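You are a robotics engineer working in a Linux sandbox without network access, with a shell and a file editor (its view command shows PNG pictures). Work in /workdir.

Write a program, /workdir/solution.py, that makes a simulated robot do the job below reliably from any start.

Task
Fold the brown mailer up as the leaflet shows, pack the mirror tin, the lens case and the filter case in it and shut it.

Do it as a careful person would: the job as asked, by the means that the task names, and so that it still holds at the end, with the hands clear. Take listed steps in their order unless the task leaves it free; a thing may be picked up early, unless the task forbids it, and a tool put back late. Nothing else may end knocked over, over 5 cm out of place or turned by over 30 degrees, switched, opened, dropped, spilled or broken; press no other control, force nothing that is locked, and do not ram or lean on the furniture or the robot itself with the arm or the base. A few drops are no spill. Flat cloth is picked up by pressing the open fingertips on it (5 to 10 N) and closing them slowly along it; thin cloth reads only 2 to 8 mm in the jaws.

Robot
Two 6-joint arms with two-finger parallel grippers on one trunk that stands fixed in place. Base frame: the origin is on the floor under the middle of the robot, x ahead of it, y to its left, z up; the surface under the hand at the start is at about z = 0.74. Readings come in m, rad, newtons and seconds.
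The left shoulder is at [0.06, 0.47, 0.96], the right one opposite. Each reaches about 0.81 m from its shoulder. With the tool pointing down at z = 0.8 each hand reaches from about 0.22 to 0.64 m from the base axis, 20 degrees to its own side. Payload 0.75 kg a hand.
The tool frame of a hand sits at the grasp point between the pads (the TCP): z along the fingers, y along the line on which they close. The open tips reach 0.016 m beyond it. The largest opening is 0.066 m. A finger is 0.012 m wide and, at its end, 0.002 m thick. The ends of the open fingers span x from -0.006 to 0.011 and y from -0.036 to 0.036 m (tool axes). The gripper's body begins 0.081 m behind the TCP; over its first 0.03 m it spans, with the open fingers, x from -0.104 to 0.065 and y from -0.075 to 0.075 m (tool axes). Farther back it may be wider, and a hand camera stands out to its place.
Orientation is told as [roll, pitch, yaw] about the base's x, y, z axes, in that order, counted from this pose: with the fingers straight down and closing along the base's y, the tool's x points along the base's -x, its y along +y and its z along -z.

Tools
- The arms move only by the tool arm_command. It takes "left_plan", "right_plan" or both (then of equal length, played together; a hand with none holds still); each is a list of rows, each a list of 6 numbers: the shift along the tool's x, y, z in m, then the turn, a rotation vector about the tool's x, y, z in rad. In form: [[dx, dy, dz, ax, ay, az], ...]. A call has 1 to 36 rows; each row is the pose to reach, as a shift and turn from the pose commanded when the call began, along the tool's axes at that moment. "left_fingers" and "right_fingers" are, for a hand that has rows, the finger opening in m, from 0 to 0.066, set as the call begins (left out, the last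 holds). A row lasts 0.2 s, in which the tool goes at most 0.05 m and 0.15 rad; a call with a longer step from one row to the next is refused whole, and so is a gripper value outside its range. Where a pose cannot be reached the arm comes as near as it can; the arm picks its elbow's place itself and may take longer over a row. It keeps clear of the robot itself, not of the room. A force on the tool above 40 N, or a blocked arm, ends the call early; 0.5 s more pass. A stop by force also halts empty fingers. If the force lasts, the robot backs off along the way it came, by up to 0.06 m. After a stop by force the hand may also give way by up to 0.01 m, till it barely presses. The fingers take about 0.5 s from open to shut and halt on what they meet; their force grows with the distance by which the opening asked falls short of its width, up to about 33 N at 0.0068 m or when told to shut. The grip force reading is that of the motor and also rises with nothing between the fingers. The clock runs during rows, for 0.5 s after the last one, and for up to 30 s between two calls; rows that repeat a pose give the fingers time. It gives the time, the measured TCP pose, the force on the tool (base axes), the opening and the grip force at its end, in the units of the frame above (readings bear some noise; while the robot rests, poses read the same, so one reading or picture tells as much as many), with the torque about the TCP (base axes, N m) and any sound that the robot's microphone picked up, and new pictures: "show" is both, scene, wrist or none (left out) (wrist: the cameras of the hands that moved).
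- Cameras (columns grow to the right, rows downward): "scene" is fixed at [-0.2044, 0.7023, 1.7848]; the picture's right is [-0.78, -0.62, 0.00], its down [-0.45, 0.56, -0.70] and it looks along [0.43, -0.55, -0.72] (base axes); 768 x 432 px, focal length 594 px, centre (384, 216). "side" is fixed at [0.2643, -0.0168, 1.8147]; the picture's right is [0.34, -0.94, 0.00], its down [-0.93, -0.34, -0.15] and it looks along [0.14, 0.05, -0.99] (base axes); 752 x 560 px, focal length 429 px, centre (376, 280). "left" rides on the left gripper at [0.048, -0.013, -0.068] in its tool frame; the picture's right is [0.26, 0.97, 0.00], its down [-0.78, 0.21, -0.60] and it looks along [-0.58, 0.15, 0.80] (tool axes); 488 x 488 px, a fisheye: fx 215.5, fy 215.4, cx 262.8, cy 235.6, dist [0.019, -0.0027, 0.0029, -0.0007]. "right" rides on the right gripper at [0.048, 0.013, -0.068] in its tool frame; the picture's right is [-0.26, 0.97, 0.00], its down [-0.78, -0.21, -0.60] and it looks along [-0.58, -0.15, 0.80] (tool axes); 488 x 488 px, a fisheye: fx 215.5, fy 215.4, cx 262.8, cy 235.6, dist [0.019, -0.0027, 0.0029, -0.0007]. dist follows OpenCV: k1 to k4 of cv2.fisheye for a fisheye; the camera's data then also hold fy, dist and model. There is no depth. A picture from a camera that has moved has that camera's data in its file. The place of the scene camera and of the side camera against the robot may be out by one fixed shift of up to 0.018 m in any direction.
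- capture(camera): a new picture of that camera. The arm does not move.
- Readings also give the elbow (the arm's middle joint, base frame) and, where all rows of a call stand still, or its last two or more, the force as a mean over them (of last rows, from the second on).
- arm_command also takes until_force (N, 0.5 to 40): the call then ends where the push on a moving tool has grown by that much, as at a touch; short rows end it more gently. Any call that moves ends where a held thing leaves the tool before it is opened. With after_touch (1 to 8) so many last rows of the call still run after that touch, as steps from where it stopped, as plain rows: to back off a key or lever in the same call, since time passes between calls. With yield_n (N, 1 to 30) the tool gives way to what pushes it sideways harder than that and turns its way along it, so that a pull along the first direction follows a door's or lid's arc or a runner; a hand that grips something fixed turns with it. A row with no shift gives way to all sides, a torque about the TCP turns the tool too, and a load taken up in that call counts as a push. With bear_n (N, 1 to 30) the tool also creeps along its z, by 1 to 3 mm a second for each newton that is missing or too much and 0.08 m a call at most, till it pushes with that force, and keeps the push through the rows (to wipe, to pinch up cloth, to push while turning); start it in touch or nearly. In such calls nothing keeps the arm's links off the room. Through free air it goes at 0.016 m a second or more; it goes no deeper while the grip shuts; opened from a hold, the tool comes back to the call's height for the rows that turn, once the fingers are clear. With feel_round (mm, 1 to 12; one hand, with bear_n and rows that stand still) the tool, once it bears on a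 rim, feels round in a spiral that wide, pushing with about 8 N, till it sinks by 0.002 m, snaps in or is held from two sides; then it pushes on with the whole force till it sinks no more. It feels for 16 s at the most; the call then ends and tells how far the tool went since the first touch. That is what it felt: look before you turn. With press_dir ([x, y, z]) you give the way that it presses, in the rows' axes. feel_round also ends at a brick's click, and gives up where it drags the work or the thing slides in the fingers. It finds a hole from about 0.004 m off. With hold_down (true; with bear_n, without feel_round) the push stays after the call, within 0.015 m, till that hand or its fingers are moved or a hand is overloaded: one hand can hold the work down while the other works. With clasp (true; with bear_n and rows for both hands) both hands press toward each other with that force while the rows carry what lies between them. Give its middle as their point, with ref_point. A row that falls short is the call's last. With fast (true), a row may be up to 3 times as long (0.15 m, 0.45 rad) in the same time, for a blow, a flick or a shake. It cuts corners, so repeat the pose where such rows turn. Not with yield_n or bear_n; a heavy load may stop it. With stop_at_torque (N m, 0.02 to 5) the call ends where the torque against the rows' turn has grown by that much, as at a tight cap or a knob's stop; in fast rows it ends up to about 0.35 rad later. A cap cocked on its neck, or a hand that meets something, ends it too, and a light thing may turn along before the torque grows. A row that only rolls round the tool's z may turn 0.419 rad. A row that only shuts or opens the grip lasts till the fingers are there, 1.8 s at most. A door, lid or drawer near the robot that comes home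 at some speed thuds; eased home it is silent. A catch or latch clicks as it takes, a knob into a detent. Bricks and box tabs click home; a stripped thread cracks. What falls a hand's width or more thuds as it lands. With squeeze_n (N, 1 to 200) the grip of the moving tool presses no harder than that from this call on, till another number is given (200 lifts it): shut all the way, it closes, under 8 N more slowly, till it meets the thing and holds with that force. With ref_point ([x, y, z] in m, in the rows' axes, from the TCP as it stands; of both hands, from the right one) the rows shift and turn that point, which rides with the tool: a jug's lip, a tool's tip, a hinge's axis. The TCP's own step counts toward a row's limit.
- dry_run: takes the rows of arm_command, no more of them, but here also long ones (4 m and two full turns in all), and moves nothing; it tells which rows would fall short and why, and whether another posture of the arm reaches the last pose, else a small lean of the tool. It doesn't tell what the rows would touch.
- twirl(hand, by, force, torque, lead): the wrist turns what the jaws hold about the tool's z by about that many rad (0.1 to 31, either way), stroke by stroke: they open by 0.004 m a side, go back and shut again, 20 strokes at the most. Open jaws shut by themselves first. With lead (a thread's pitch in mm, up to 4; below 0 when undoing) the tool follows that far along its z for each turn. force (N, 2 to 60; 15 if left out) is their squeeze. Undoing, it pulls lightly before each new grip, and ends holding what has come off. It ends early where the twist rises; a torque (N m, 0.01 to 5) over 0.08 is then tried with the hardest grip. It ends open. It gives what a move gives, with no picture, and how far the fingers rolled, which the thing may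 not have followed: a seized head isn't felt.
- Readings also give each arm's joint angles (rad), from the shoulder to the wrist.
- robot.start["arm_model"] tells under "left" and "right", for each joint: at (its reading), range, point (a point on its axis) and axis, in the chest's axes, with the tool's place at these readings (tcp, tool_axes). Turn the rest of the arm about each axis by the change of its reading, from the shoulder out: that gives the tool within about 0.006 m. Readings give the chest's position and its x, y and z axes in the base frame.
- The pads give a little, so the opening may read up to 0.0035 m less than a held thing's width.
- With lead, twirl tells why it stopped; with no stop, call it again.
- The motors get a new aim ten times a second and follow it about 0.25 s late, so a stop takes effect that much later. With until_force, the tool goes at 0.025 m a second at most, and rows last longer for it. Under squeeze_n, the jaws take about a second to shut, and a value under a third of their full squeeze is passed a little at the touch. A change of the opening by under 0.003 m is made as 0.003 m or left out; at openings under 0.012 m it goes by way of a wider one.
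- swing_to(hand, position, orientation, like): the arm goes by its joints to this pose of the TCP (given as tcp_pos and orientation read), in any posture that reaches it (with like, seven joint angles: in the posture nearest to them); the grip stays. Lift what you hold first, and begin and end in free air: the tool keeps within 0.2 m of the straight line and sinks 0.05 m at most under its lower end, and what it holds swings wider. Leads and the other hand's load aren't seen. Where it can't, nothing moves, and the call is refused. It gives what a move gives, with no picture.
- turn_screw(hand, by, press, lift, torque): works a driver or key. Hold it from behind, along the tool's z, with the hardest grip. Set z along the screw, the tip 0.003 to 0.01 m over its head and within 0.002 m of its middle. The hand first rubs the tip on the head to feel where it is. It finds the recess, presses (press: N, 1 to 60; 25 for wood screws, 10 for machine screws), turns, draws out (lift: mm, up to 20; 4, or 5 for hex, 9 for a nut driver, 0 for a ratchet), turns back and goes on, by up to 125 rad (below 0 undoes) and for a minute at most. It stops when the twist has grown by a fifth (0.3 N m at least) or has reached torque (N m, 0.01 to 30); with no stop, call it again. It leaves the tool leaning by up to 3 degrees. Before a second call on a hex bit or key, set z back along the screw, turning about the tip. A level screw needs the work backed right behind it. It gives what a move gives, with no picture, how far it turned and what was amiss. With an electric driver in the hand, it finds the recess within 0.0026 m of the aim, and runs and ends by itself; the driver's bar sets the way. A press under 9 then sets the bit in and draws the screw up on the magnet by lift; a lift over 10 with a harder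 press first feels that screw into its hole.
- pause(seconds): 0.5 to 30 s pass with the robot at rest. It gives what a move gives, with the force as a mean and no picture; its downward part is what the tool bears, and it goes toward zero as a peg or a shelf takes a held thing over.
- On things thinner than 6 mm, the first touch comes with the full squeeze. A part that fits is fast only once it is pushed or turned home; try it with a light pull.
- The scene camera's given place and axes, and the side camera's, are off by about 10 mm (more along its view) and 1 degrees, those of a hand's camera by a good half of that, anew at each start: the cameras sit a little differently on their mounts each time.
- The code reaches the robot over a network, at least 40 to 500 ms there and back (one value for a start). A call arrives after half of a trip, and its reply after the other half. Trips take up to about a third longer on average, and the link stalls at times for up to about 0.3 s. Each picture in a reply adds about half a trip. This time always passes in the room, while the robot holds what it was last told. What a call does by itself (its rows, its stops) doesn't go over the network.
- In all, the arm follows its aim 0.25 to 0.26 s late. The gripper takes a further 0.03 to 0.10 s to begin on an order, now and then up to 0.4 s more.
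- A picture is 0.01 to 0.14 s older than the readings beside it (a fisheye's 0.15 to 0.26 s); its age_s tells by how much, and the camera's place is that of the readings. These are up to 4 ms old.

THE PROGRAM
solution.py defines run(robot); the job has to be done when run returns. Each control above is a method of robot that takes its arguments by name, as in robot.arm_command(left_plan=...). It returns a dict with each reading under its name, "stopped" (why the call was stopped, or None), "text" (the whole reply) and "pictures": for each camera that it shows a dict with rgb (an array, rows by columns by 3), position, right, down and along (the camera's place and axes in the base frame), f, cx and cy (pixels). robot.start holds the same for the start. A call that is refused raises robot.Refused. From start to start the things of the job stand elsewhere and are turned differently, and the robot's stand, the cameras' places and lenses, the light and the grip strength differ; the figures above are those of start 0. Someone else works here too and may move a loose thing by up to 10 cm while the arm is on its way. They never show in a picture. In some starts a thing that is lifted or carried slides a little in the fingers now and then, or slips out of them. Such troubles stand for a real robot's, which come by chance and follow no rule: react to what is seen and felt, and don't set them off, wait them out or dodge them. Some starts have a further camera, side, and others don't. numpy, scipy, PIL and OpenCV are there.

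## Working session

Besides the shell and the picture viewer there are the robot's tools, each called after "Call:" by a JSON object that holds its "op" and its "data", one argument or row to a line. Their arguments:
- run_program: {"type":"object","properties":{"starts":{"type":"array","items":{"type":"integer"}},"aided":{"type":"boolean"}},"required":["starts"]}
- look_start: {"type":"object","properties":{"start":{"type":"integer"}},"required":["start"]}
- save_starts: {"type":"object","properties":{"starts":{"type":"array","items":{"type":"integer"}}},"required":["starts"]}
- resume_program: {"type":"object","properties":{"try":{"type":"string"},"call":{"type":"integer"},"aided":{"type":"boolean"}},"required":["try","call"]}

Start 0 reads:
time_s: 0.0
left_tcp_pos: [0.3509, 0.2274, 1.037]
left_orientation: [0.005, 0.009, -0.002]
left_wrist_force: [-0.1, 0.5, -0.2]
left_torque: [0.0, 0.01, 0.0]
left_grip_width: 0.066
left_finger_force: 0.0
left_joint angles: [0.695, 0.073, 0.0, 1.557, 0.002, 1.52, 0.691]
left_elbow: [0.123, 0.4179, 1.255]
right_tcp_pos: [0.2749, -0.0916, 1.0639]
right_orientation: [-0.01, 0.008, 0.002]
right_wrist_force: [0.0, -0.2, -0.2]
right_torque: [0.03, 0.02, -0.02]
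right_grip_width: 0.066
right_finger_force: 0.1
right_joint angles: [1.052, 0.278, 0.0, 1.187, 0.003, 1.689, 1.051]
right_elbow: [0.129, -0.349, 1.232]
chest position: [-0.0001, 0.0, 0.96]
chest axes: [[1.0, 0.0, 0.0], [0.0, 1.0, 0.0], [0.0, 0.0, 1.0]]
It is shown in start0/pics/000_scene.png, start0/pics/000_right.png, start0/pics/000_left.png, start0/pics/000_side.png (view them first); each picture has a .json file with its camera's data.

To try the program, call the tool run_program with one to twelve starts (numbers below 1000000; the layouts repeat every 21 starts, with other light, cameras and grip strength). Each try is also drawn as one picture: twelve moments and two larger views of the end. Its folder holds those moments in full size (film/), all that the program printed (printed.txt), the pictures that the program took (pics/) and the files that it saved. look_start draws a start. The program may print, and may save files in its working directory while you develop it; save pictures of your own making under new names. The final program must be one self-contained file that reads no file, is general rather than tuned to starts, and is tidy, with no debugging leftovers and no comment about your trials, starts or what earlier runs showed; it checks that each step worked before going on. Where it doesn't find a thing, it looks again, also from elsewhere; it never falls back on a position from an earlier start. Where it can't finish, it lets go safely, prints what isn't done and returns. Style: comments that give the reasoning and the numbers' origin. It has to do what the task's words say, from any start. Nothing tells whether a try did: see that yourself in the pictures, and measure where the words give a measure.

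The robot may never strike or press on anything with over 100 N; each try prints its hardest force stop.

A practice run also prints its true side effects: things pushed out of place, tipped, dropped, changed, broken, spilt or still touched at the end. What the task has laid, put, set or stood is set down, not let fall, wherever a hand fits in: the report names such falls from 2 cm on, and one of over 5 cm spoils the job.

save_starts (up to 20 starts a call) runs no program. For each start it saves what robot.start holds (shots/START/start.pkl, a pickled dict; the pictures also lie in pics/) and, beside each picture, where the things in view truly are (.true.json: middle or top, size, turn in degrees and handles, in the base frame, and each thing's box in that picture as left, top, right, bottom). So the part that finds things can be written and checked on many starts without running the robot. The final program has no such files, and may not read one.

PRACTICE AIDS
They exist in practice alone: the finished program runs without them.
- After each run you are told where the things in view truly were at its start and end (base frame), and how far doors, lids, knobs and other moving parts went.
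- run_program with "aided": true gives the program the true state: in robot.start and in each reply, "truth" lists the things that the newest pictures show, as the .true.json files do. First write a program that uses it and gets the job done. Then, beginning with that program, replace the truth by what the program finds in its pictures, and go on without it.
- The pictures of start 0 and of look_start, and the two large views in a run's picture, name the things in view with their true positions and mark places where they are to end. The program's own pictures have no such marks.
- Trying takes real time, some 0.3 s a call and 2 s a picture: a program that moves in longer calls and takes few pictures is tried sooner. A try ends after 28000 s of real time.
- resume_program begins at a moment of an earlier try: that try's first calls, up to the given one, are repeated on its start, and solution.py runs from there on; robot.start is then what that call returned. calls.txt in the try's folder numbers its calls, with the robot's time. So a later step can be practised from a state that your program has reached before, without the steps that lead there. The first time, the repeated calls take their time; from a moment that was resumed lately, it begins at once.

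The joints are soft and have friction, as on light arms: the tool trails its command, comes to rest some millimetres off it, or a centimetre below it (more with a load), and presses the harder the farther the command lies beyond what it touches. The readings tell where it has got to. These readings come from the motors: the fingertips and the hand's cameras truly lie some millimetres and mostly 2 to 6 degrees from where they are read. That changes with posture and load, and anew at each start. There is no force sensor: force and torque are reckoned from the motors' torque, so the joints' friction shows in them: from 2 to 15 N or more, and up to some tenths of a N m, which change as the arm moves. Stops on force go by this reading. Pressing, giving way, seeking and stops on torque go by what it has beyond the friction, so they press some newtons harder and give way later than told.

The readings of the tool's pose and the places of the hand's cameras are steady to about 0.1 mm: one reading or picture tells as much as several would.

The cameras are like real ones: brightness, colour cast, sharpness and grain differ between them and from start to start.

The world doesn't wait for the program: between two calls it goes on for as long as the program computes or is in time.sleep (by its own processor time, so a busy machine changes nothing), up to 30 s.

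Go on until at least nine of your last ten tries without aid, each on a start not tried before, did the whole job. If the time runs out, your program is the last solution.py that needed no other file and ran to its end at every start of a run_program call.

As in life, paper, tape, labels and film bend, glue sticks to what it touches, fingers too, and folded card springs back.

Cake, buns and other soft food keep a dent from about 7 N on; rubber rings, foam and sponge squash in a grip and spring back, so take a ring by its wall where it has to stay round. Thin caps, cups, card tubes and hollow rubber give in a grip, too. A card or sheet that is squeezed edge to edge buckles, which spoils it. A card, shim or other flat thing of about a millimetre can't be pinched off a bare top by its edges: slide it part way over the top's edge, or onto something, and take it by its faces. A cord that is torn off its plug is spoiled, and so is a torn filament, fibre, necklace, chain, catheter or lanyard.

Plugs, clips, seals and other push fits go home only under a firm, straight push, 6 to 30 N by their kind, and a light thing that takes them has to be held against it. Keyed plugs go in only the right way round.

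```bash
cd /workdir; ls -laR . | head -60; nproc; free -g; python3 -c "import numpy, scipy, cv2, PIL; print(numpy.__version__, scipy.__version__, cv2.__version__, PIL.__version__)"
```

```text
.:
total 16
drwxr-xr-x  4 agent agent 4096 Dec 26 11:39 .
drwxr-xr-x 22 root  root  4096 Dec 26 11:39 ..
drwxr-xr-x  2 agent agent 4096 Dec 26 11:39 pics
drwxr-xr-x  3 agent agent 4096 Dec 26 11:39 start0

./pics:
total 8
drwxr-xr-x 2 agent agent 4096 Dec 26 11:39 .
drwxr-xr-x 4 agent agent 4096 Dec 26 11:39 ..

./start0:
total 12
drwxr-xr-x 3 agent agent 4096 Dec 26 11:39 .
drwxr-xr-x 4 agent agent 4096 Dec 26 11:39 ..
drwxr-xr-x 2 agent agent 4096 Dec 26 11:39 pics

./start0/pics:
total 1836
drwxr-xr-x 2 agent agent   4096 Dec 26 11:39 .
drwxr-xr-x 3 agent agent   4096 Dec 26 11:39 ..
-rw-r--r-- 1 agent agent    274 Jan  1  1970 000_left.json
-rw-r--r-- 1 agent agent 328608 Jan  1  1970 000_left.png
-rw-r--r-- 1 agent agent    277 Jan  1  1970 000_right.json
-rw-r--r-- 1 agent agent 330193 Jan  1  1970 000_right.png
-rw-r--r-- 1 agent agent    200 Jan  1  1970 000_scene.json
-rw-r--r-- 1 agent agent 540705 Jan  1  1970 000_scene.png
-rw-r--r-- 1 agent agent    199 Jan  1  1970 000_side.json
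-rw-r--r-- 1 agent agent 645716 Jan  1  1970 000_side.png
2
               total        used        free      shared  buff/cache   available
Mem:               3           0           3           0           0           3
Swap:              0           0           0
2.3.5 1.16.1 4.12.0 12.3.0
```

View /workdir/start0/pics/000_scene.png

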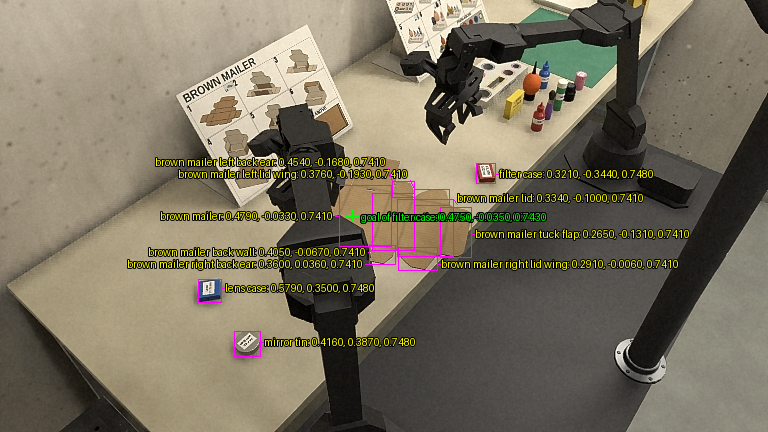

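View /workdir/start0/pics/000_side.png

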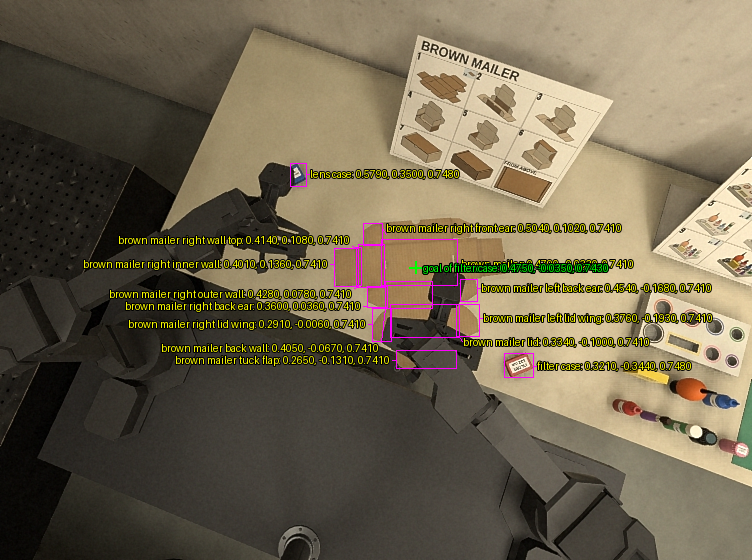

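View /workdir/start0/pics/000_left.png

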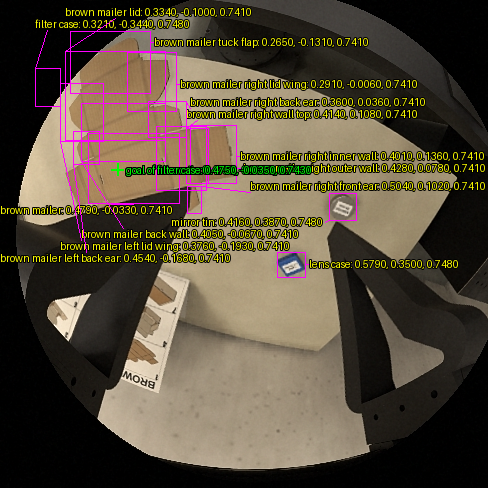

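View /workdir/start0/pics/000_right.png

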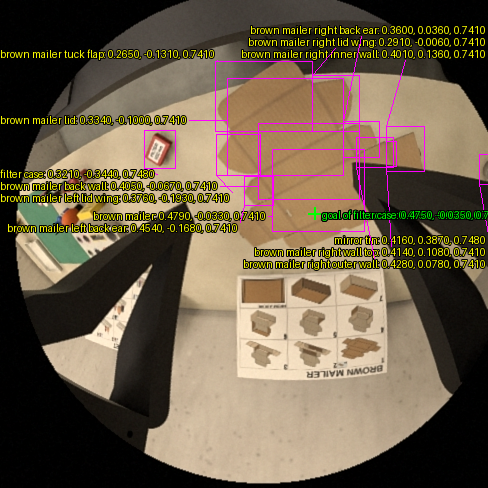

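Call:
{"op": "save_starts", "data": {
  "starts": [0,1,2,3,4,5,6,7,8,9,10,11,12,13,14,15,16,17,18,19]
}}

```text
shots/0: start.pkl, pics/000_scene.true.json, pics/000_right.true.json, pics/000_left.true.json, pics/000_side.true.json
shots/1: start.pkl, pics/000_scene.true.json, pics/000_right.true.json, pics/000_left.true.json, pics/000_side.true.json
shots/2: start.pkl, pics/000_scene.true.json, pics/000_right.true.json, pics/000_left.true.json, pics/000_side.true.json
shots/3: start.pkl, pics/000_scene.true.json, pics/000_right.true.json, pics/000_left.true.json, pics/000_side.true.json
shots/4: start.pkl, pics/000_scene.true.json, pics/000_right.true.json, pics/000_left.true.json, pics/000_side.true.json
shots/5: start.pkl, pics/000_scene.true.json, pics/000_right.true.json, pics/000_left.true.json, pics/000_side.true.json
shots/6: start.pkl, pics/000_scene.true.json, pics/000_right.true.json, pics/000_left.true.json, pics/000_side.true.json
shots/7: start.pkl, pics/000_scene.true.json, pics/000_right.true.json, pics/000_left.true.json, pics/000_side.true.json
shots/8: start.pkl, pics/000_scene.true.json, pics/000_right.true.json, pics/000_left.true.json, pics/000_side.true.json
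shots/9: start.pkl, pics/000_scene.true.json, pics/000_right.true.json, pics/000_left.true.json, pics/000_side.true.json
shots/10: start.pkl, pics/000_scene.true.json, pics/000_right.true.json, pics/000_left.true.json, pics/000_side.true.json
shots/11: start.pkl, pics/000_scene.true.json, pics/000_right.true.json, pics/000_left.true.json, pics/000_side.true.json
shots/12: start.pkl, pics/000_scene.true.json, pics/000_right.true.json, pics/000_left.true.json, pics/000_side.true.json
shots/13: start.pkl, pics/000_scene.true.json, pics/000_right.true.json, pics/000_left.true.json, pics/000_side.true.json
shots/14: start.pkl, pics/000_scene.true.json, pics/000_right.true.json, pics/000_left.true.json, pics/000_side.true.json
shots/15: start.pkl, pics/000_scene.true.json, pics/000_right.true.json, pics/000_left.true.json, pics/000_side.true.json
shots/16: start.pkl, pics/000_scene.true.json, pics/000_right.true.json, pics/000_left.true.json, pics/000_side.true.json
shots/17: start.pkl, pics/000_scene.true.json, pics/000_right.true.json, pics/000_left.true.json, pics/000_side.true.json
shots/18: start.pkl, pics/000_scene.true.json, pics/000_right.true.json, pics/000_left.true.json, pics/000_side.true.json
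shots/19: start.pkl, pics/000_scene.true.json, pics/000_right.true.json, pics/000_left.true.json, pics/000_side.true.json
```

```bash
cd /workdir; cat start0/pics/*.json; ls -R shots | head -40
```

```text
{"position": [0.3029, 0.2146, 1.1058], "right": [-0.2537, 0.9673, 0.0085], "down": [0.7811, 0.1996, 0.5916], "along": [0.5706, 0.1567, -0.8062], "f": 215.5, "cx": 262.8, "cy": 235.6, "fy": 215.4, "dist": [0.019, -0.0027, 0.0029, -0.0007], "model": "fisheye", "age_s": 0.196}{"position": [0.2275, -0.0778, 1.1326], "right": [0.2554, 0.9667, -0.0109], "down": [0.7807, -0.1995, 0.5922], "along": [0.5704, -0.1598, -0.8056], "f": 215.5, "cx": 262.8, "cy": 235.6, "fy": 215.4, "dist": [0.019, -0.0027, 0.0029, -0.0007], "model": "fisheye", "age_s": 0.171}{"position": [-0.2044, 0.7023, 1.7848], "right": [-0.7827, -0.6224, 0.0], "down": [-0.4462, 0.5612, -0.6972], "along": [0.4339, -0.5457, -0.7169], "f": 593.5, "cx": 384.0, "cy": 216.0, "age_s": 0.107}{"position": [0.2643, -0.0168, 1.8147], "right": [0.3426, -0.9395, 0.0], "down": [-0.9284, -0.3386, -0.1529], "along": [0.1436, 0.0524, -0.9882], "f": 428.6, "cx": 376.0, "cy": 280.0, "age_s": 0.069}shots:
0
1
10
11
12
13
14
15
16
17
18
19
2
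3
4
5
6
7
8
9

shots/0:
pics
start.pkl

shots/0/pics:
000_left.json
000_left.png
000_left.true.json
000_right.json
000_right.png
000_right.true.json
000_scene.json
000_scene.png
000_scene.true.json
000_side.json
000_side.png
000_side.true.json
```

```bash
cd /workdir; cat shots/0/pics/000_right.true.json; echo; python3 -c "
import pickle
d=pickle.load(open('shots/0/start.pkl','rb'))
for k,v in d.items():
    if k=='pictures':
        for c,p in v.items(): print(c,{a:(b if a!='rgb' else b.shape) for a,b in p.items()})
    else: print(k,repr(v))
"
```

```text
{"time_s": 0.0, "things": [{"name": "brown mailer", "centre": [0.479, -0.033, 0.741], "size": [0.186, 0.103, 0.003], "yaw": 115.0, "tilt": 0, "foot_top_z": [0.74, 0.743], "box": [272, 149, 364, 231]}, {"name": "mirror tin", "centre": [0.416, 0.387, 0.748], "size": [0.05, 0.05, 0.016], "yaw": -90.0, "tilt": 0, "foot_top_z": [0.74, 0.756], "box": [479, 154, 502, 184]}, {"name": "brown mailer inside", "top": [0.475, -0.035, 0.743], "size": [0.142, 0.076], "yaw": 115.0}, {"name": "lens case", "centre": [0.579, 0.35, 0.748], "size": [0.046, 0.046, 0.016], "yaw": -40.0, "tilt": 0, "foot_top_z": [0.74, 0.756]}, {"name": "filter case", "centre": [0.321, -0.344, 0.748], "size": [0.058, 0.04, 0.016], "yaw": 132.0, "tilt": 0, "foot_top_z": [0.74, 0.756], "box": [144, 130, 175, 168]}, {"name": "brown mailer right inner wall", "centre": [0.401, 0.136, 0.741], "handles": [[0.392, 0.155, 0.741]], "moves": "turns", "axis": [0.91, 0.42, 0.0], "pivot": [0.413, 0.111, 0.741], "now": -0.0, "shut_open": [90.0, 0.0], "box": [386, 126, 424, 171]}, {"name": "brown mailer tuck flap", "centre": [0.265, -0.131, 0.741], "handles": [[0.249, -0.138, 0.741]], "moves": "turns", "axis": [-0.42, 0.91, 0.0], "pivot": [0.289, -0.12, 0.741], "now": -0.0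, "shut_open": [90.0, 0.0], "box": [215, 61, 312, 131]}, {"name": "brown mailer lid", "centre": [0.334, -0.1, 0.741], "moves": "turns", "axis": [-0.42, 0.91, 0.0], "pivot": [0.379, -0.079, 0.741], "now": -0.0, "shut_open": [90.0, 0.0], "box": [227, 78, 343, 175]}, {"name": "brown mailer right wall top", "centre": [0.414, 0.108, 0.741], "moves": "turns", "axis": [0.91, 0.42, 0.0], "pivot": [0.416, 0.104, 0.741], "now": -0.0, "shut_open": [90.0, 0.0], "box": [386, 141, 396, 166]}, {"name": "brown mailer right lid wing", "centre": [0.291, -0.006, 0.741], "handles": [[0.273, 0.008, 0.741]], "moves": "turns", "axis": [0.91, 0.42, 0.0], "pivot": [0.301, -0.024, 0.741], "now": 0.0, "shut_open": [90.0, 0.0], "box": [312, 75, 359, 131]}, {"name": "brown mailer right outer wall", "centre": [0.428, 0.078, 0.741], "moves": "turns", "axis": [0.91, 0.42, 0.0], "pivot": [0.44, 0.052, 0.741], "now": -0.0, "shut_open": [90.0, 0.0], "box": [356, 137, 393, 167]}, {"name": "brown mailer back wall", "centre": [0.405, -0.067, 0.741], "moves": "turns", "axis": [-0.42, 0.91, 0.0], "pivot": [0.432, -0.055, 0.741], "now": -0.0, "shut_open": [90.0, 0.0], "box": [258, 123, 359, 199]}, {"name": "brown mailer left lid wing", "centre": [0.376, -0.193, 0.741], "handles": [[0.375, -0.216, 0.741]], "moves": "turns", "axis": [-0.91, -0.42, 0.0], "pivot": [0.369, -0.173, 0.741], "now": 0.0, "shut_open": [90.0, 0.0], "box": [216, 134, 260, 175]}, {"name": "brown mailer right back ear", "centre": [0.36, 0.036, 0.741], "handles": [[0.356, 0.053, 0.741]], "moves": "turns", "axis": [0.91, 0.42, 0.0], "pivot": [0.367, 0.015, 0.741], "now": 0.0, "shut_open": [90.0, 0.0], "box": [343, 121, 379, 157]}, {"name": "brown mailer right front ear", "centre": [0.504, 0.102, 0.741], "handles": [[0.493, 0.116, 0.741]], "moves":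 "turns", "axis": [0.91, 0.42, 0.0], "pivot": [0.515, 0.082, 0.741], "now": -0.0, "shut_open": [90.0, 0.0]}, {"name": "brown mailer left back ear", "centre": [0.454, -0.168, 0.741], "handles": [[0.464, -0.182, 0.741]], "moves": "turns", "axis": [-0.91, -0.42, 0.0], "pivot": [0.442, -0.149, 0.741], "now": 0.0, "shut_open": [90.0, 0.0], "box": [244, 176, 273, 205]}]}
stopped None
text 'time_s: 0.0\nleft_tcp_pos: [0.3509, 0.2274, 1.037]\nleft_orientation: [0.005, 0.009, -0.002]\nleft_wrist_force: [-0.1, 0.5, -0.2]\nleft_torque: [0.0, 0.01, 0.0]\nleft_grip_width: 0.066\nleft_finger_force: 0.0\nleft_joint angles: [0.695, 0.073, 0.0, 1.557, 0.002, 1.52, 0.691]\nleft_elbow: [0.123, 0.4179, 1.255]\nright_tcp_pos: [0.2749, -0.0916, 1.0639]\nright_orientation: [-0.01, 0.008, 0.002]\nright_wrist_force: [0.0, -0.2, -0.2]\nright_torque: [0.03, 0.02, -0.02]\nright_grip_width: 0.066\nright_finger_force: 0.1\nright_joint angles: [1.052, 0.278, 0.0, 1.187, 0.003, 1.689, 1.051]\nright_elbow: [0.129, -0.349, 1.232]\nchest position: [-0.0001, 0.0, 0.96]\nchest axes: [[1.0, 0.0, 0.0], [0.0, 1.0, 0.0], [0.0, 0.0, 1.0]]'
time_s 0.0
left_tcp_pos [0.3509, 0.2274, 1.037]
left_orientation [0.005, 0.009, -0.002]
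left_wrist_force [-0.1, 0.5, -0.2]
left_torque [0.0, 0.01, 0.0]
left_grip_width 0.066
left_finger_force 0.0
left_joint angles [0.695, 0.073, 0.0, 1.557, 0.002, 1.52, 0.691]
left_elbow [0.123, 0.4179, 1.255]
right_tcp_pos [0.2749, -0.0916, 1.0639]
right_orientation [-0.01, 0.008, 0.002]
right_wrist_force [0.0, -0.2, -0.2]
right_torque [0.03, 0.02, -0.02]
right_grip_width 0.066
right_finger_force 0.1
right_joint angles [1.052, 0.278, 0.0, 1.187, 0.003, 1.689, 1.051]
right_elbow [0.129, -0.349, 1.232]
chest position [-0.0001, 0.0, 0.96]
chest axes [[1.0, 0.0, 0.0], [0.0, 1.0, 0.0], [0.0, 0.0, 1.0]]
scene {'position': array([-0.2044,  0.7023,  1.7848]), 'right': array([-0.7827, -0.6224,  0.    ]), 'down': array([-0.4462,  0.5612, -0.6972]), 'along': array([ 0.4339, -0.5457, -0.7169]), 'f': 593.5, 'cx': 384.0, 'cy': 216.0, 'age_s': 0.107, 'rgb': (432, 768, 3)}
right {'position': array([ 0.2275, -0.0778,  1.1326]), 'right': array([ 0.2554,  0.9667, -0.0109]), 'down': array([ 0.7807, -0.1995,  0.5922]), 'along': array([ 0.5704, -0.1598, -0.8056]), 'f': 215.5, 'cx': 262.8, 'cy': 235.6, 'fy': 215.4, 'dist': array([ 0.019 , -0.0027,  0.0029, -0.0007]), 'model': 'fisheye', 'age_s': 0.171, 'rgb': (488, 488, 3)}
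left {'position': array([0.3029, 0.2146, 1.1058]), 'right': array([-0.2537,  0.9673,  0.0085]), 'down': array([0.7811, 0.1996, 0.5916]), 'along': array([ 0.5706,  0.1567, -0.8062]), 'f': 215.5, 'cx': 262.8, 'cy': 235.6, 'fy': 215.4, 'dist': array([ 0.019 , -0.0027,  0.0029, -0.0007]), 'model': 'fisheye', 'age_s': 0.196, 'rgb': (488, 488, 3)}
side {'position': array([ 0.2643, -0.0168,  1.8147]), 'right': array([ 0.3426, -0.9395,  0.    ]), 'down': array([-0.9284, -0.3386, -0.1529]), 'along': array([ 0.1436,  0.0524, -0.9882]), 'f': 428.6, 'cx': 376.0, 'cy': 280.0, 'age_s': 0.069, 'rgb': (560, 752, 3)}
arm_model {'left': {'at': [0.69412, 0.07383, 0.0, 1.55701, 0.0014, 1.52105, 0.69167], 'range': [[-3.05433, 3.05433], [-1.81514, 1.22173], [0.0, 0.0], [0.03491, 3.10669], [-3.05433, 3.05433], [-1.8326, 2.19911], [-3.05433, 3.05433]], 'point': [[0.06, 0.47, -0.048], [0.06, 0.47, 0.0], [0.06, 0.47, 0.0], [0.1226, 0.4179, 0.2948], [0.2761, 0.2901, 0.2828], [0.3528, 0.2263, 0.2768], [0.3519, 0.2268, 0.1721]], 'axis': [[0.0, 0.0, -1.0], [0.6397, 0.7686, 0.0], [0.0, 0.0, 0.0], [0.6397, 0.7686, 0.0], [-0.7672, 0.6386, 0.0598], [0.6397, 0.7686, -0.0014], [0.0087, -0.0054, 0.9999]], 'slides': [False, False, False, False, False, False, False], 'tcp': [0.3511, 0.2274, 0.0771], 'tool_axes': [[-1.0, 0.0016, 0.0079], [0.0017, 1.0, 0.0054], [-0.0079, 0.0054, -1.0]]}, 'right': {'at': [1.05331, 0.27768, 0.0, 1.1877, 0.00262, 1.68965, 1.05139], 'range': [[-3.05433, 3.05433], [-1.81514, 1.22173], [0.0, 0.0], [0.03491, 3.10669], [-3.05433, 3.05433], [-1.8326, 2.19911], [-3.05433, 3.05433]], 'point': [[0.06, -0.47, -0.0481], [0.06, -0.47, 0.0], [0.06, -0.47, 0.0], [0.129, -0.3488, 0.2722], [0.2274, -0.1759, 0.2932], [0.2766, -0.0895, 0.3038], [0.2757, -0.0906, 0.199]], 'axis': [[0.0, 0.0, 1.0], [-0.869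, 0.4947, 0.0], [0.0, 0.0, 0.0], [-0.869, 0.4947, 0.0], [0.492, 0.8642, 0.1052], [-0.8692, 0.4945, 0.0027], [-0.009, -0.0104, -0.9999]], 'slides': [False, False, False, False, False, False, False], 'tcp': [0.2749, -0.0916, 0.104], 'tool_axes': [[-1.0, -0.0013, 0.0082], [-0.0013, 0.9999, -0.0104], [-0.0082, -0.0104, -0.9999]]}}
```

```bash
cd /workdir; mkdir -p v; python3 -c "
from PIL import Image
im=Image.open('shots/0/pics/000_side.png').crop((320,20,640,400)).resize((960,1140),Image.LANCZOS); im.save('v/a.png')
im=Image.open('shots/0/pics/000_right.png').crop((190,40,450,400)).rotate(180).resize((780,1080),Image.LANCZOS); im.save('v/b.png')
"
```

```text
(no output)
```

View /workdir/v/a.png

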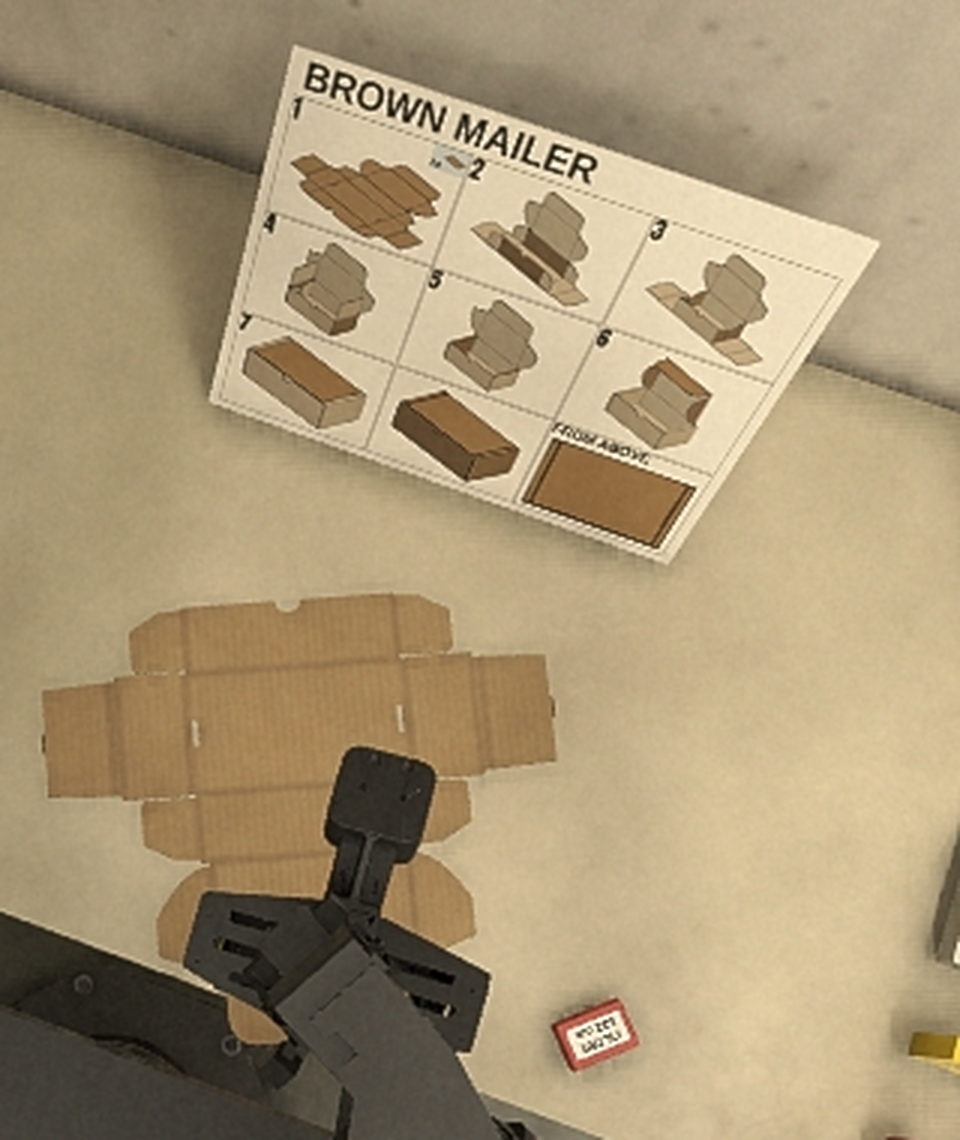

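View /workdir/v/b.png

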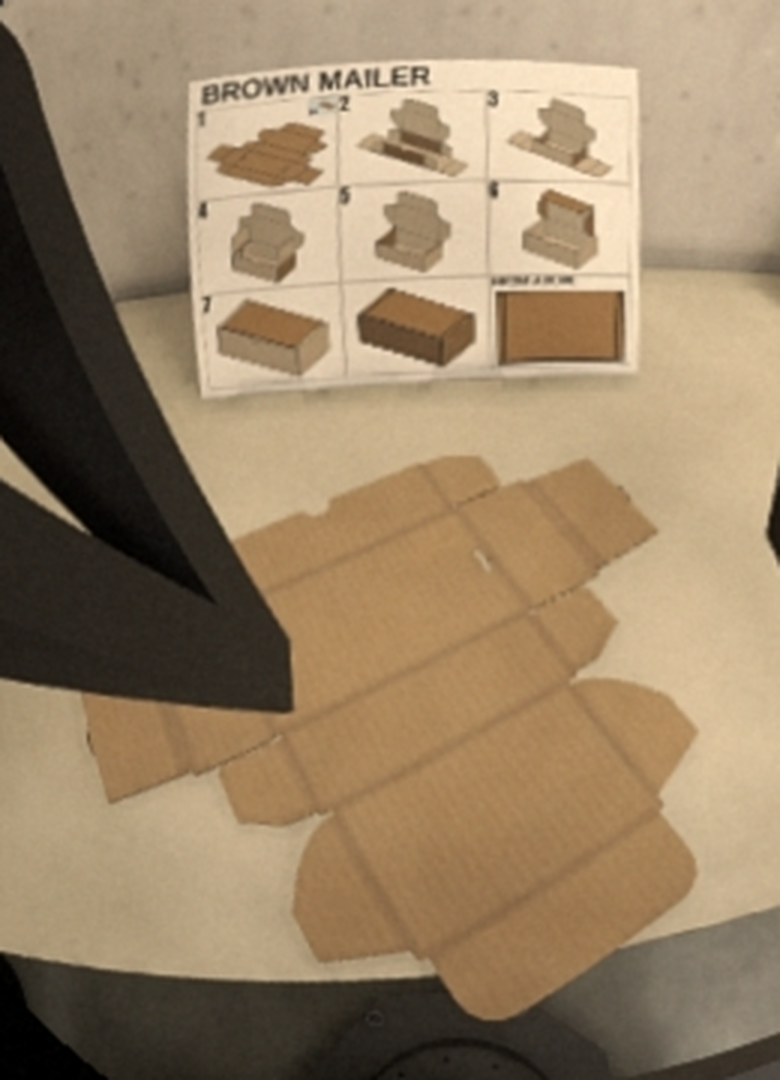

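```bash
cd /workdir; cat > showtruth.py <<'E'
import json,glob,sys,numpy as np
for s in range(20):
    th={}
    for f in glob.glob(f'shots/{s}/pics/*.true.json'):
        for t in json.load(open(f))['things']: th[t['name']]=t
    print('---',s,[f.split('_')[-1][:-4] for f in glob.glob(f'shots/{s}/pics/*.png')])
    for n,t in th.items():
        if 'moves' not in t: print('  ',n,t.get('centre',t.get('top')),t['size'],t['yaw'])
E
python3 showtruth.py
```

```text
--- 0 ['scene', 'left', 'right', 'side']
   brown mailer [0.479, -0.033, 0.741] [0.186, 0.103, 0.003] 115.0
   mirror tin [0.416, 0.387, 0.748] [0.05, 0.05, 0.016] -90.0
   brown mailer inside [0.475, -0.035, 0.743] [0.142, 0.076] 115.0
   lens case [0.579, 0.35, 0.748] [0.046, 0.046, 0.016] -40.0
   filter case [0.321, -0.344, 0.748] [0.058, 0.04, 0.016] 132.0
--- 1 ['scene', 'left', 'right', 'side']
   brown mailer [0.326, 0.106, 0.741] [0.186, 0.103, 0.003] -130.0
   mirror tin [0.317, 0.327, 0.748] [0.05, 0.05, 0.016] 178.0
   brown mailer inside [0.329, 0.103, 0.743] [0.142, 0.076] -130.0
   lens case [0.363, 0.402, 0.748] [0.046, 0.046, 0.016] -169.0
   filter case [0.468, -0.187, 0.748] [0.058, 0.04, 0.016] 139.0
--- 2 ['scene', 'left', 'right', 'side']
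   brown mailer [0.407, 0.029, 0.741] [0.186, 0.103, 0.003] -135.0
   mirror tin [0.465, 0.251, 0.748] [0.05, 0.05, 0.016] -93.0
   brown mailer inside [0.409, 0.026, 0.743] [0.142, 0.076] -135.0
   lens case [0.392, 0.385, 0.748] [0.046, 0.046, 0.016] -44.0
   filter case [0.41, -0.237, 0.748] [0.058, 0.04, 0.016] 112.0
--- 3 ['scene', 'left', 'right', 'side']
   brown mailer [0.482, 0.209, 0.741] [0.186, 0.103, 0.003] 110.0
   mirror tin [0.28, 0.343, 0.748] [0.05, 0.05, 0.016] -66.0
   brown mailer inside [0.478, 0.208, 0.743] [0.142, 0.076] 110.0
   lens case [0.316, 0.469, 0.748] [0.046, 0.046, 0.016] -122.0
   filter case [0.332, -0.181, 0.748] [0.058, 0.04, 0.016] 97.0
--- 4 ['scene', 'left', 'right', 'side']
   brown mailer [0.391, -0.054, 0.741] [0.186, 0.103, 0.003] -32.0
   mirror tin [0.255, 0.248, 0.748] [0.05, 0.05, 0.016] -85.0
   brown mailer inside [0.393, -0.051, 0.743] [0.142, 0.076] -32.0
   lens case [0.355, 0.378, 0.748] [0.046, 0.046, 0.016] 31.0
   filter case [0.333, -0.304, 0.748] [0.058, 0.04, 0.016] -173.0
--- 5 ['scene', 'left', 'right', 'side']
   brown mailer [0.396, 0.126, 0.741] [0.186, 0.103, 0.003] -126.0
   mirror tin [0.315, 0.36, 0.748] [0.05, 0.05, 0.016] -167.0
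   brown mailer inside [0.399, 0.124, 0.743] [0.142, 0.076] -126.0
   lens case [0.395, 0.385, 0.748] [0.046, 0.046, 0.016] 46.0
   filter case [0.401, -0.162, 0.748] [0.058, 0.04, 0.016] 40.0
--- 6 ['scene', 'left', 'right', 'side']
   brown mailer [0.312, 0.051, 0.741] [0.186, 0.103, 0.003] -112.0
   mirror tin [0.268, 0.269, 0.748] [0.05, 0.05, 0.016] -87.0
   brown mailer inside [0.316, 0.049, 0.743] [0.142, 0.076] -112.0
   lens case [0.328, 0.388, 0.748] [0.046, 0.046, 0.016] 98.0
   filter case [0.384, -0.217, 0.748] [0.058, 0.04, 0.016] 38.0
--- 7 ['scene', 'left', 'right', 'side']
   brown mailer [0.421, -0.027, 0.741] [0.186, 0.103, 0.003] -141.0
   mirror tin [0.344, 0.378, 0.748] [0.05, 0.05, 0.016] -19.0
   brown mailer inside [0.423, -0.03, 0.743] [0.142, 0.076] -141.0
   lens case [0.269, 0.122, 0.748] [0.046, 0.046, 0.016] -24.0
   filter case [0.405, -0.331, 0.748] [0.058, 0.04, 0.016] -143.0
--- 8 ['scene', 'left', 'right', 'side']
   brown mailer [0.382, -0.003, 0.741] [0.186, 0.103, 0.003] 72.0
   mirror tin [0.336, 0.495, 0.748] [0.05, 0.05, 0.016] 94.0
   brown mailer inside [0.378, -0.002, 0.743] [0.142, 0.076] 72.0
   lens case [0.593, 0.3, 0.748] [0.046, 0.046, 0.016] 130.0
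   filter case [0.523, -0.168, 0.748] [0.058, 0.04, 0.016] 146.0
--- 9 ['scene', 'left', 'right', 'side']
   brown mailer [0.367, 0.065, 0.741] [0.186, 0.103, 0.003] -97.0
   mirror tin [0.365, 0.356, 0.748] [0.05, 0.05, 0.016] 42.0
   brown mailer inside [0.371, 0.064, 0.743] [0.142, 0.076] -97.0
   lens case [0.554, 0.258, 0.748] [0.046, 0.046, 0.016] -77.0
   filter case [0.257, -0.204, 0.748] [0.058, 0.04, 0.016] 59.0
--- 10 ['scene', 'left', 'right', 'side']
   brown mailer [0.385, -0.022, 0.741] [0.186, 0.103, 0.003] -46.0
   mirror tin [0.328, 0.214, 0.748] [0.05, 0.05, 0.016] 29.0
   brown mailer inside [0.388, -0.019, 0.743] [0.142, 0.076] -46.0
   lens case [0.337, 0.366, 0.748] [0.046, 0.046, 0.016] -14.0
   filter case [0.5, -0.262, 0.748] [0.058, 0.04, 0.016] 92.0
--- 11 ['scene', 'left', 'right', 'side']
   brown mailer [0.241, 0.065, 0.741] [0.186, 0.103, 0.003] -104.0
   mirror tin [0.336, 0.46, 0.748] [0.05, 0.05, 0.016] -21.0
   brown mailer inside [0.245, 0.064, 0.743] [0.142, 0.076] -104.0
   lens case [0.431, 0.274, 0.748] [0.046, 0.046, 0.016] -173.0
   filter case [0.382, -0.246, 0.748] [0.058, 0.04, 0.016] -178.0
--- 12 ['scene', 'left', 'right', 'side']
   brown mailer [0.469, 0.025, 0.741] [0.186, 0.103, 0.003] 49.0
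   mirror tin [0.349, 0.326, 0.748] [0.05, 0.05, 0.016] -52.0
   brown mailer inside [0.466, 0.027, 0.743] [0.142, 0.076] 49.0
   lens case [0.531, 0.273, 0.748] [0.046, 0.046, 0.016] 27.0
   filter case [0.402, -0.314, 0.748] [0.058, 0.04, 0.016] -90.0
--- 13 ['scene', 'left', 'right', 'side']
   brown mailer [0.395, 0.006, 0.741] [0.186, 0.103, 0.003] 80.0
   mirror tin [0.311, 0.278, 0.748] [0.05, 0.05, 0.016] 133.0
   brown mailer inside [0.391, 0.007, 0.743] [0.142, 0.076] 80.0
   lens case [0.576, 0.226, 0.748] [0.046, 0.046, 0.016] -42.0
   filter case [0.296, -0.397, 0.748] [0.058, 0.04, 0.016] -165.0
--- 14 ['scene', 'left', 'right', 'side']
   brown mailer [0.399, 0.007, 0.741] [0.186, 0.103, 0.003] 146.0
   mirror tin [0.523, 0.163, 0.748] [0.05, 0.05, 0.016] -172.0
   brown mailer inside [0.397, 0.004, 0.743] [0.142, 0.076] 146.0
   lens case [0.298, 0.235, 0.748] [0.046, 0.046, 0.016] 153.0
   filter case [0.369, -0.279, 0.748] [0.058, 0.04, 0.016] 66.0
--- 15 ['scene', 'left', 'right', 'side']
   brown mailer [0.404, 0.127, 0.741] [0.186, 0.103, 0.003] 158.0
   mirror tin [0.568, 0.445, 0.748] [0.05, 0.05, 0.016] 21.0
   brown mailer inside [0.402, 0.123, 0.743] [0.142, 0.076] 158.0
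   lens case [0.353, 0.51, 0.748] [0.046, 0.046, 0.016] -56.0
   filter case [0.455, -0.242, 0.748] [0.058, 0.04, 0.016] -30.0
--- 16 ['scene', 'left', 'right', 'side']
   brown mailer [0.466, 0.053, 0.741] [0.186, 0.103, 0.003] 72.0
   mirror tin [0.55, 0.388, 0.748] [0.05, 0.05, 0.016] -75.0
   brown mailer inside [0.462, 0.054, 0.743] [0.142, 0.076] 72.0
   lens case [0.322, 0.313, 0.748] [0.046, 0.046, 0.016] -160.0
   filter case [0.329, -0.153, 0.748] [0.058, 0.04, 0.016] 117.0
--- 17 ['scene', 'left', 'right', 'side']
   brown mailer [0.39, 0.069, 0.741] [0.186, 0.103, 0.003] 101.0
   mirror tin [0.271, 0.334, 0.748] [0.05, 0.05, 0.016] 45.0
   brown mailer inside [0.386, 0.068, 0.743] [0.142, 0.076] 101.0
   lens case [0.358, 0.347, 0.748] [0.046, 0.046, 0.016] 101.0
   filter case [0.373, -0.294, 0.748] [0.058, 0.04, 0.016] 71.0
--- 18 ['scene', 'left', 'right', 'side']
   brown mailer [0.416, -0.021, 0.741] [0.186, 0.103, 0.003] -171.0
   mirror tin [0.364, 0.377, 0.748] [0.05, 0.05, 0.016] 78.0
   brown mailer inside [0.416, -0.025, 0.743] [0.142, 0.076] -171.0
   lens case [0.493, 0.304, 0.748] [0.046, 0.046, 0.016] 12.0
   filter case [0.317, -0.319, 0.748] [0.058, 0.04, 0.016] -159.0
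--- 19 ['scene', 'left', 'right', 'side']
   brown mailer [0.462, 0.005, 0.741] [0.186, 0.103, 0.003] 107.0
   mirror tin [0.295, 0.203, 0.748] [0.05, 0.05, 0.016] 44.0
   brown mailer inside [0.459, 0.004, 0.743] [0.142, 0.076] 107.0
   lens case [0.244, 0.32, 0.748] [0.046, 0.046, 0.016] 148.0
   filter case [0.329, -0.279, 0.748] [0.058, 0.04, 0.016] 117.0
```

```bash
cd /workdir; python3 -c "
from PIL import Image, ImageDraw
for k in range(2):
    W=Image.new('RGB',(4*500,3*372))
    for i in range(10):
        s=k*10+i
        im=Image.open(f'shots/{s}/pics/000_side.png'); sz=im.size; im=im.resize((500,372)); ImageDraw.Draw(im).text((5,5),f'{s} {sz}',fill='yellow')
        W.paste(im,((i%4)*500,(i//4)*372))
    W.save(f'v/side{k}.png')
W=Image.new('RGB',(4*500,5*282))
for s in range(20):
    im=Image.open(f'shots/{s}/pics/000_scene.png'); sz=im.size; im=im.resize((500,282)); ImageDraw.Draw(im).text((5,5),f'{s} {sz}',fill='yellow')
    W.paste(im,((s%4)*500,(s//4)*282))
W.save('v/scene.png')
"
```

```text
(no output)
```

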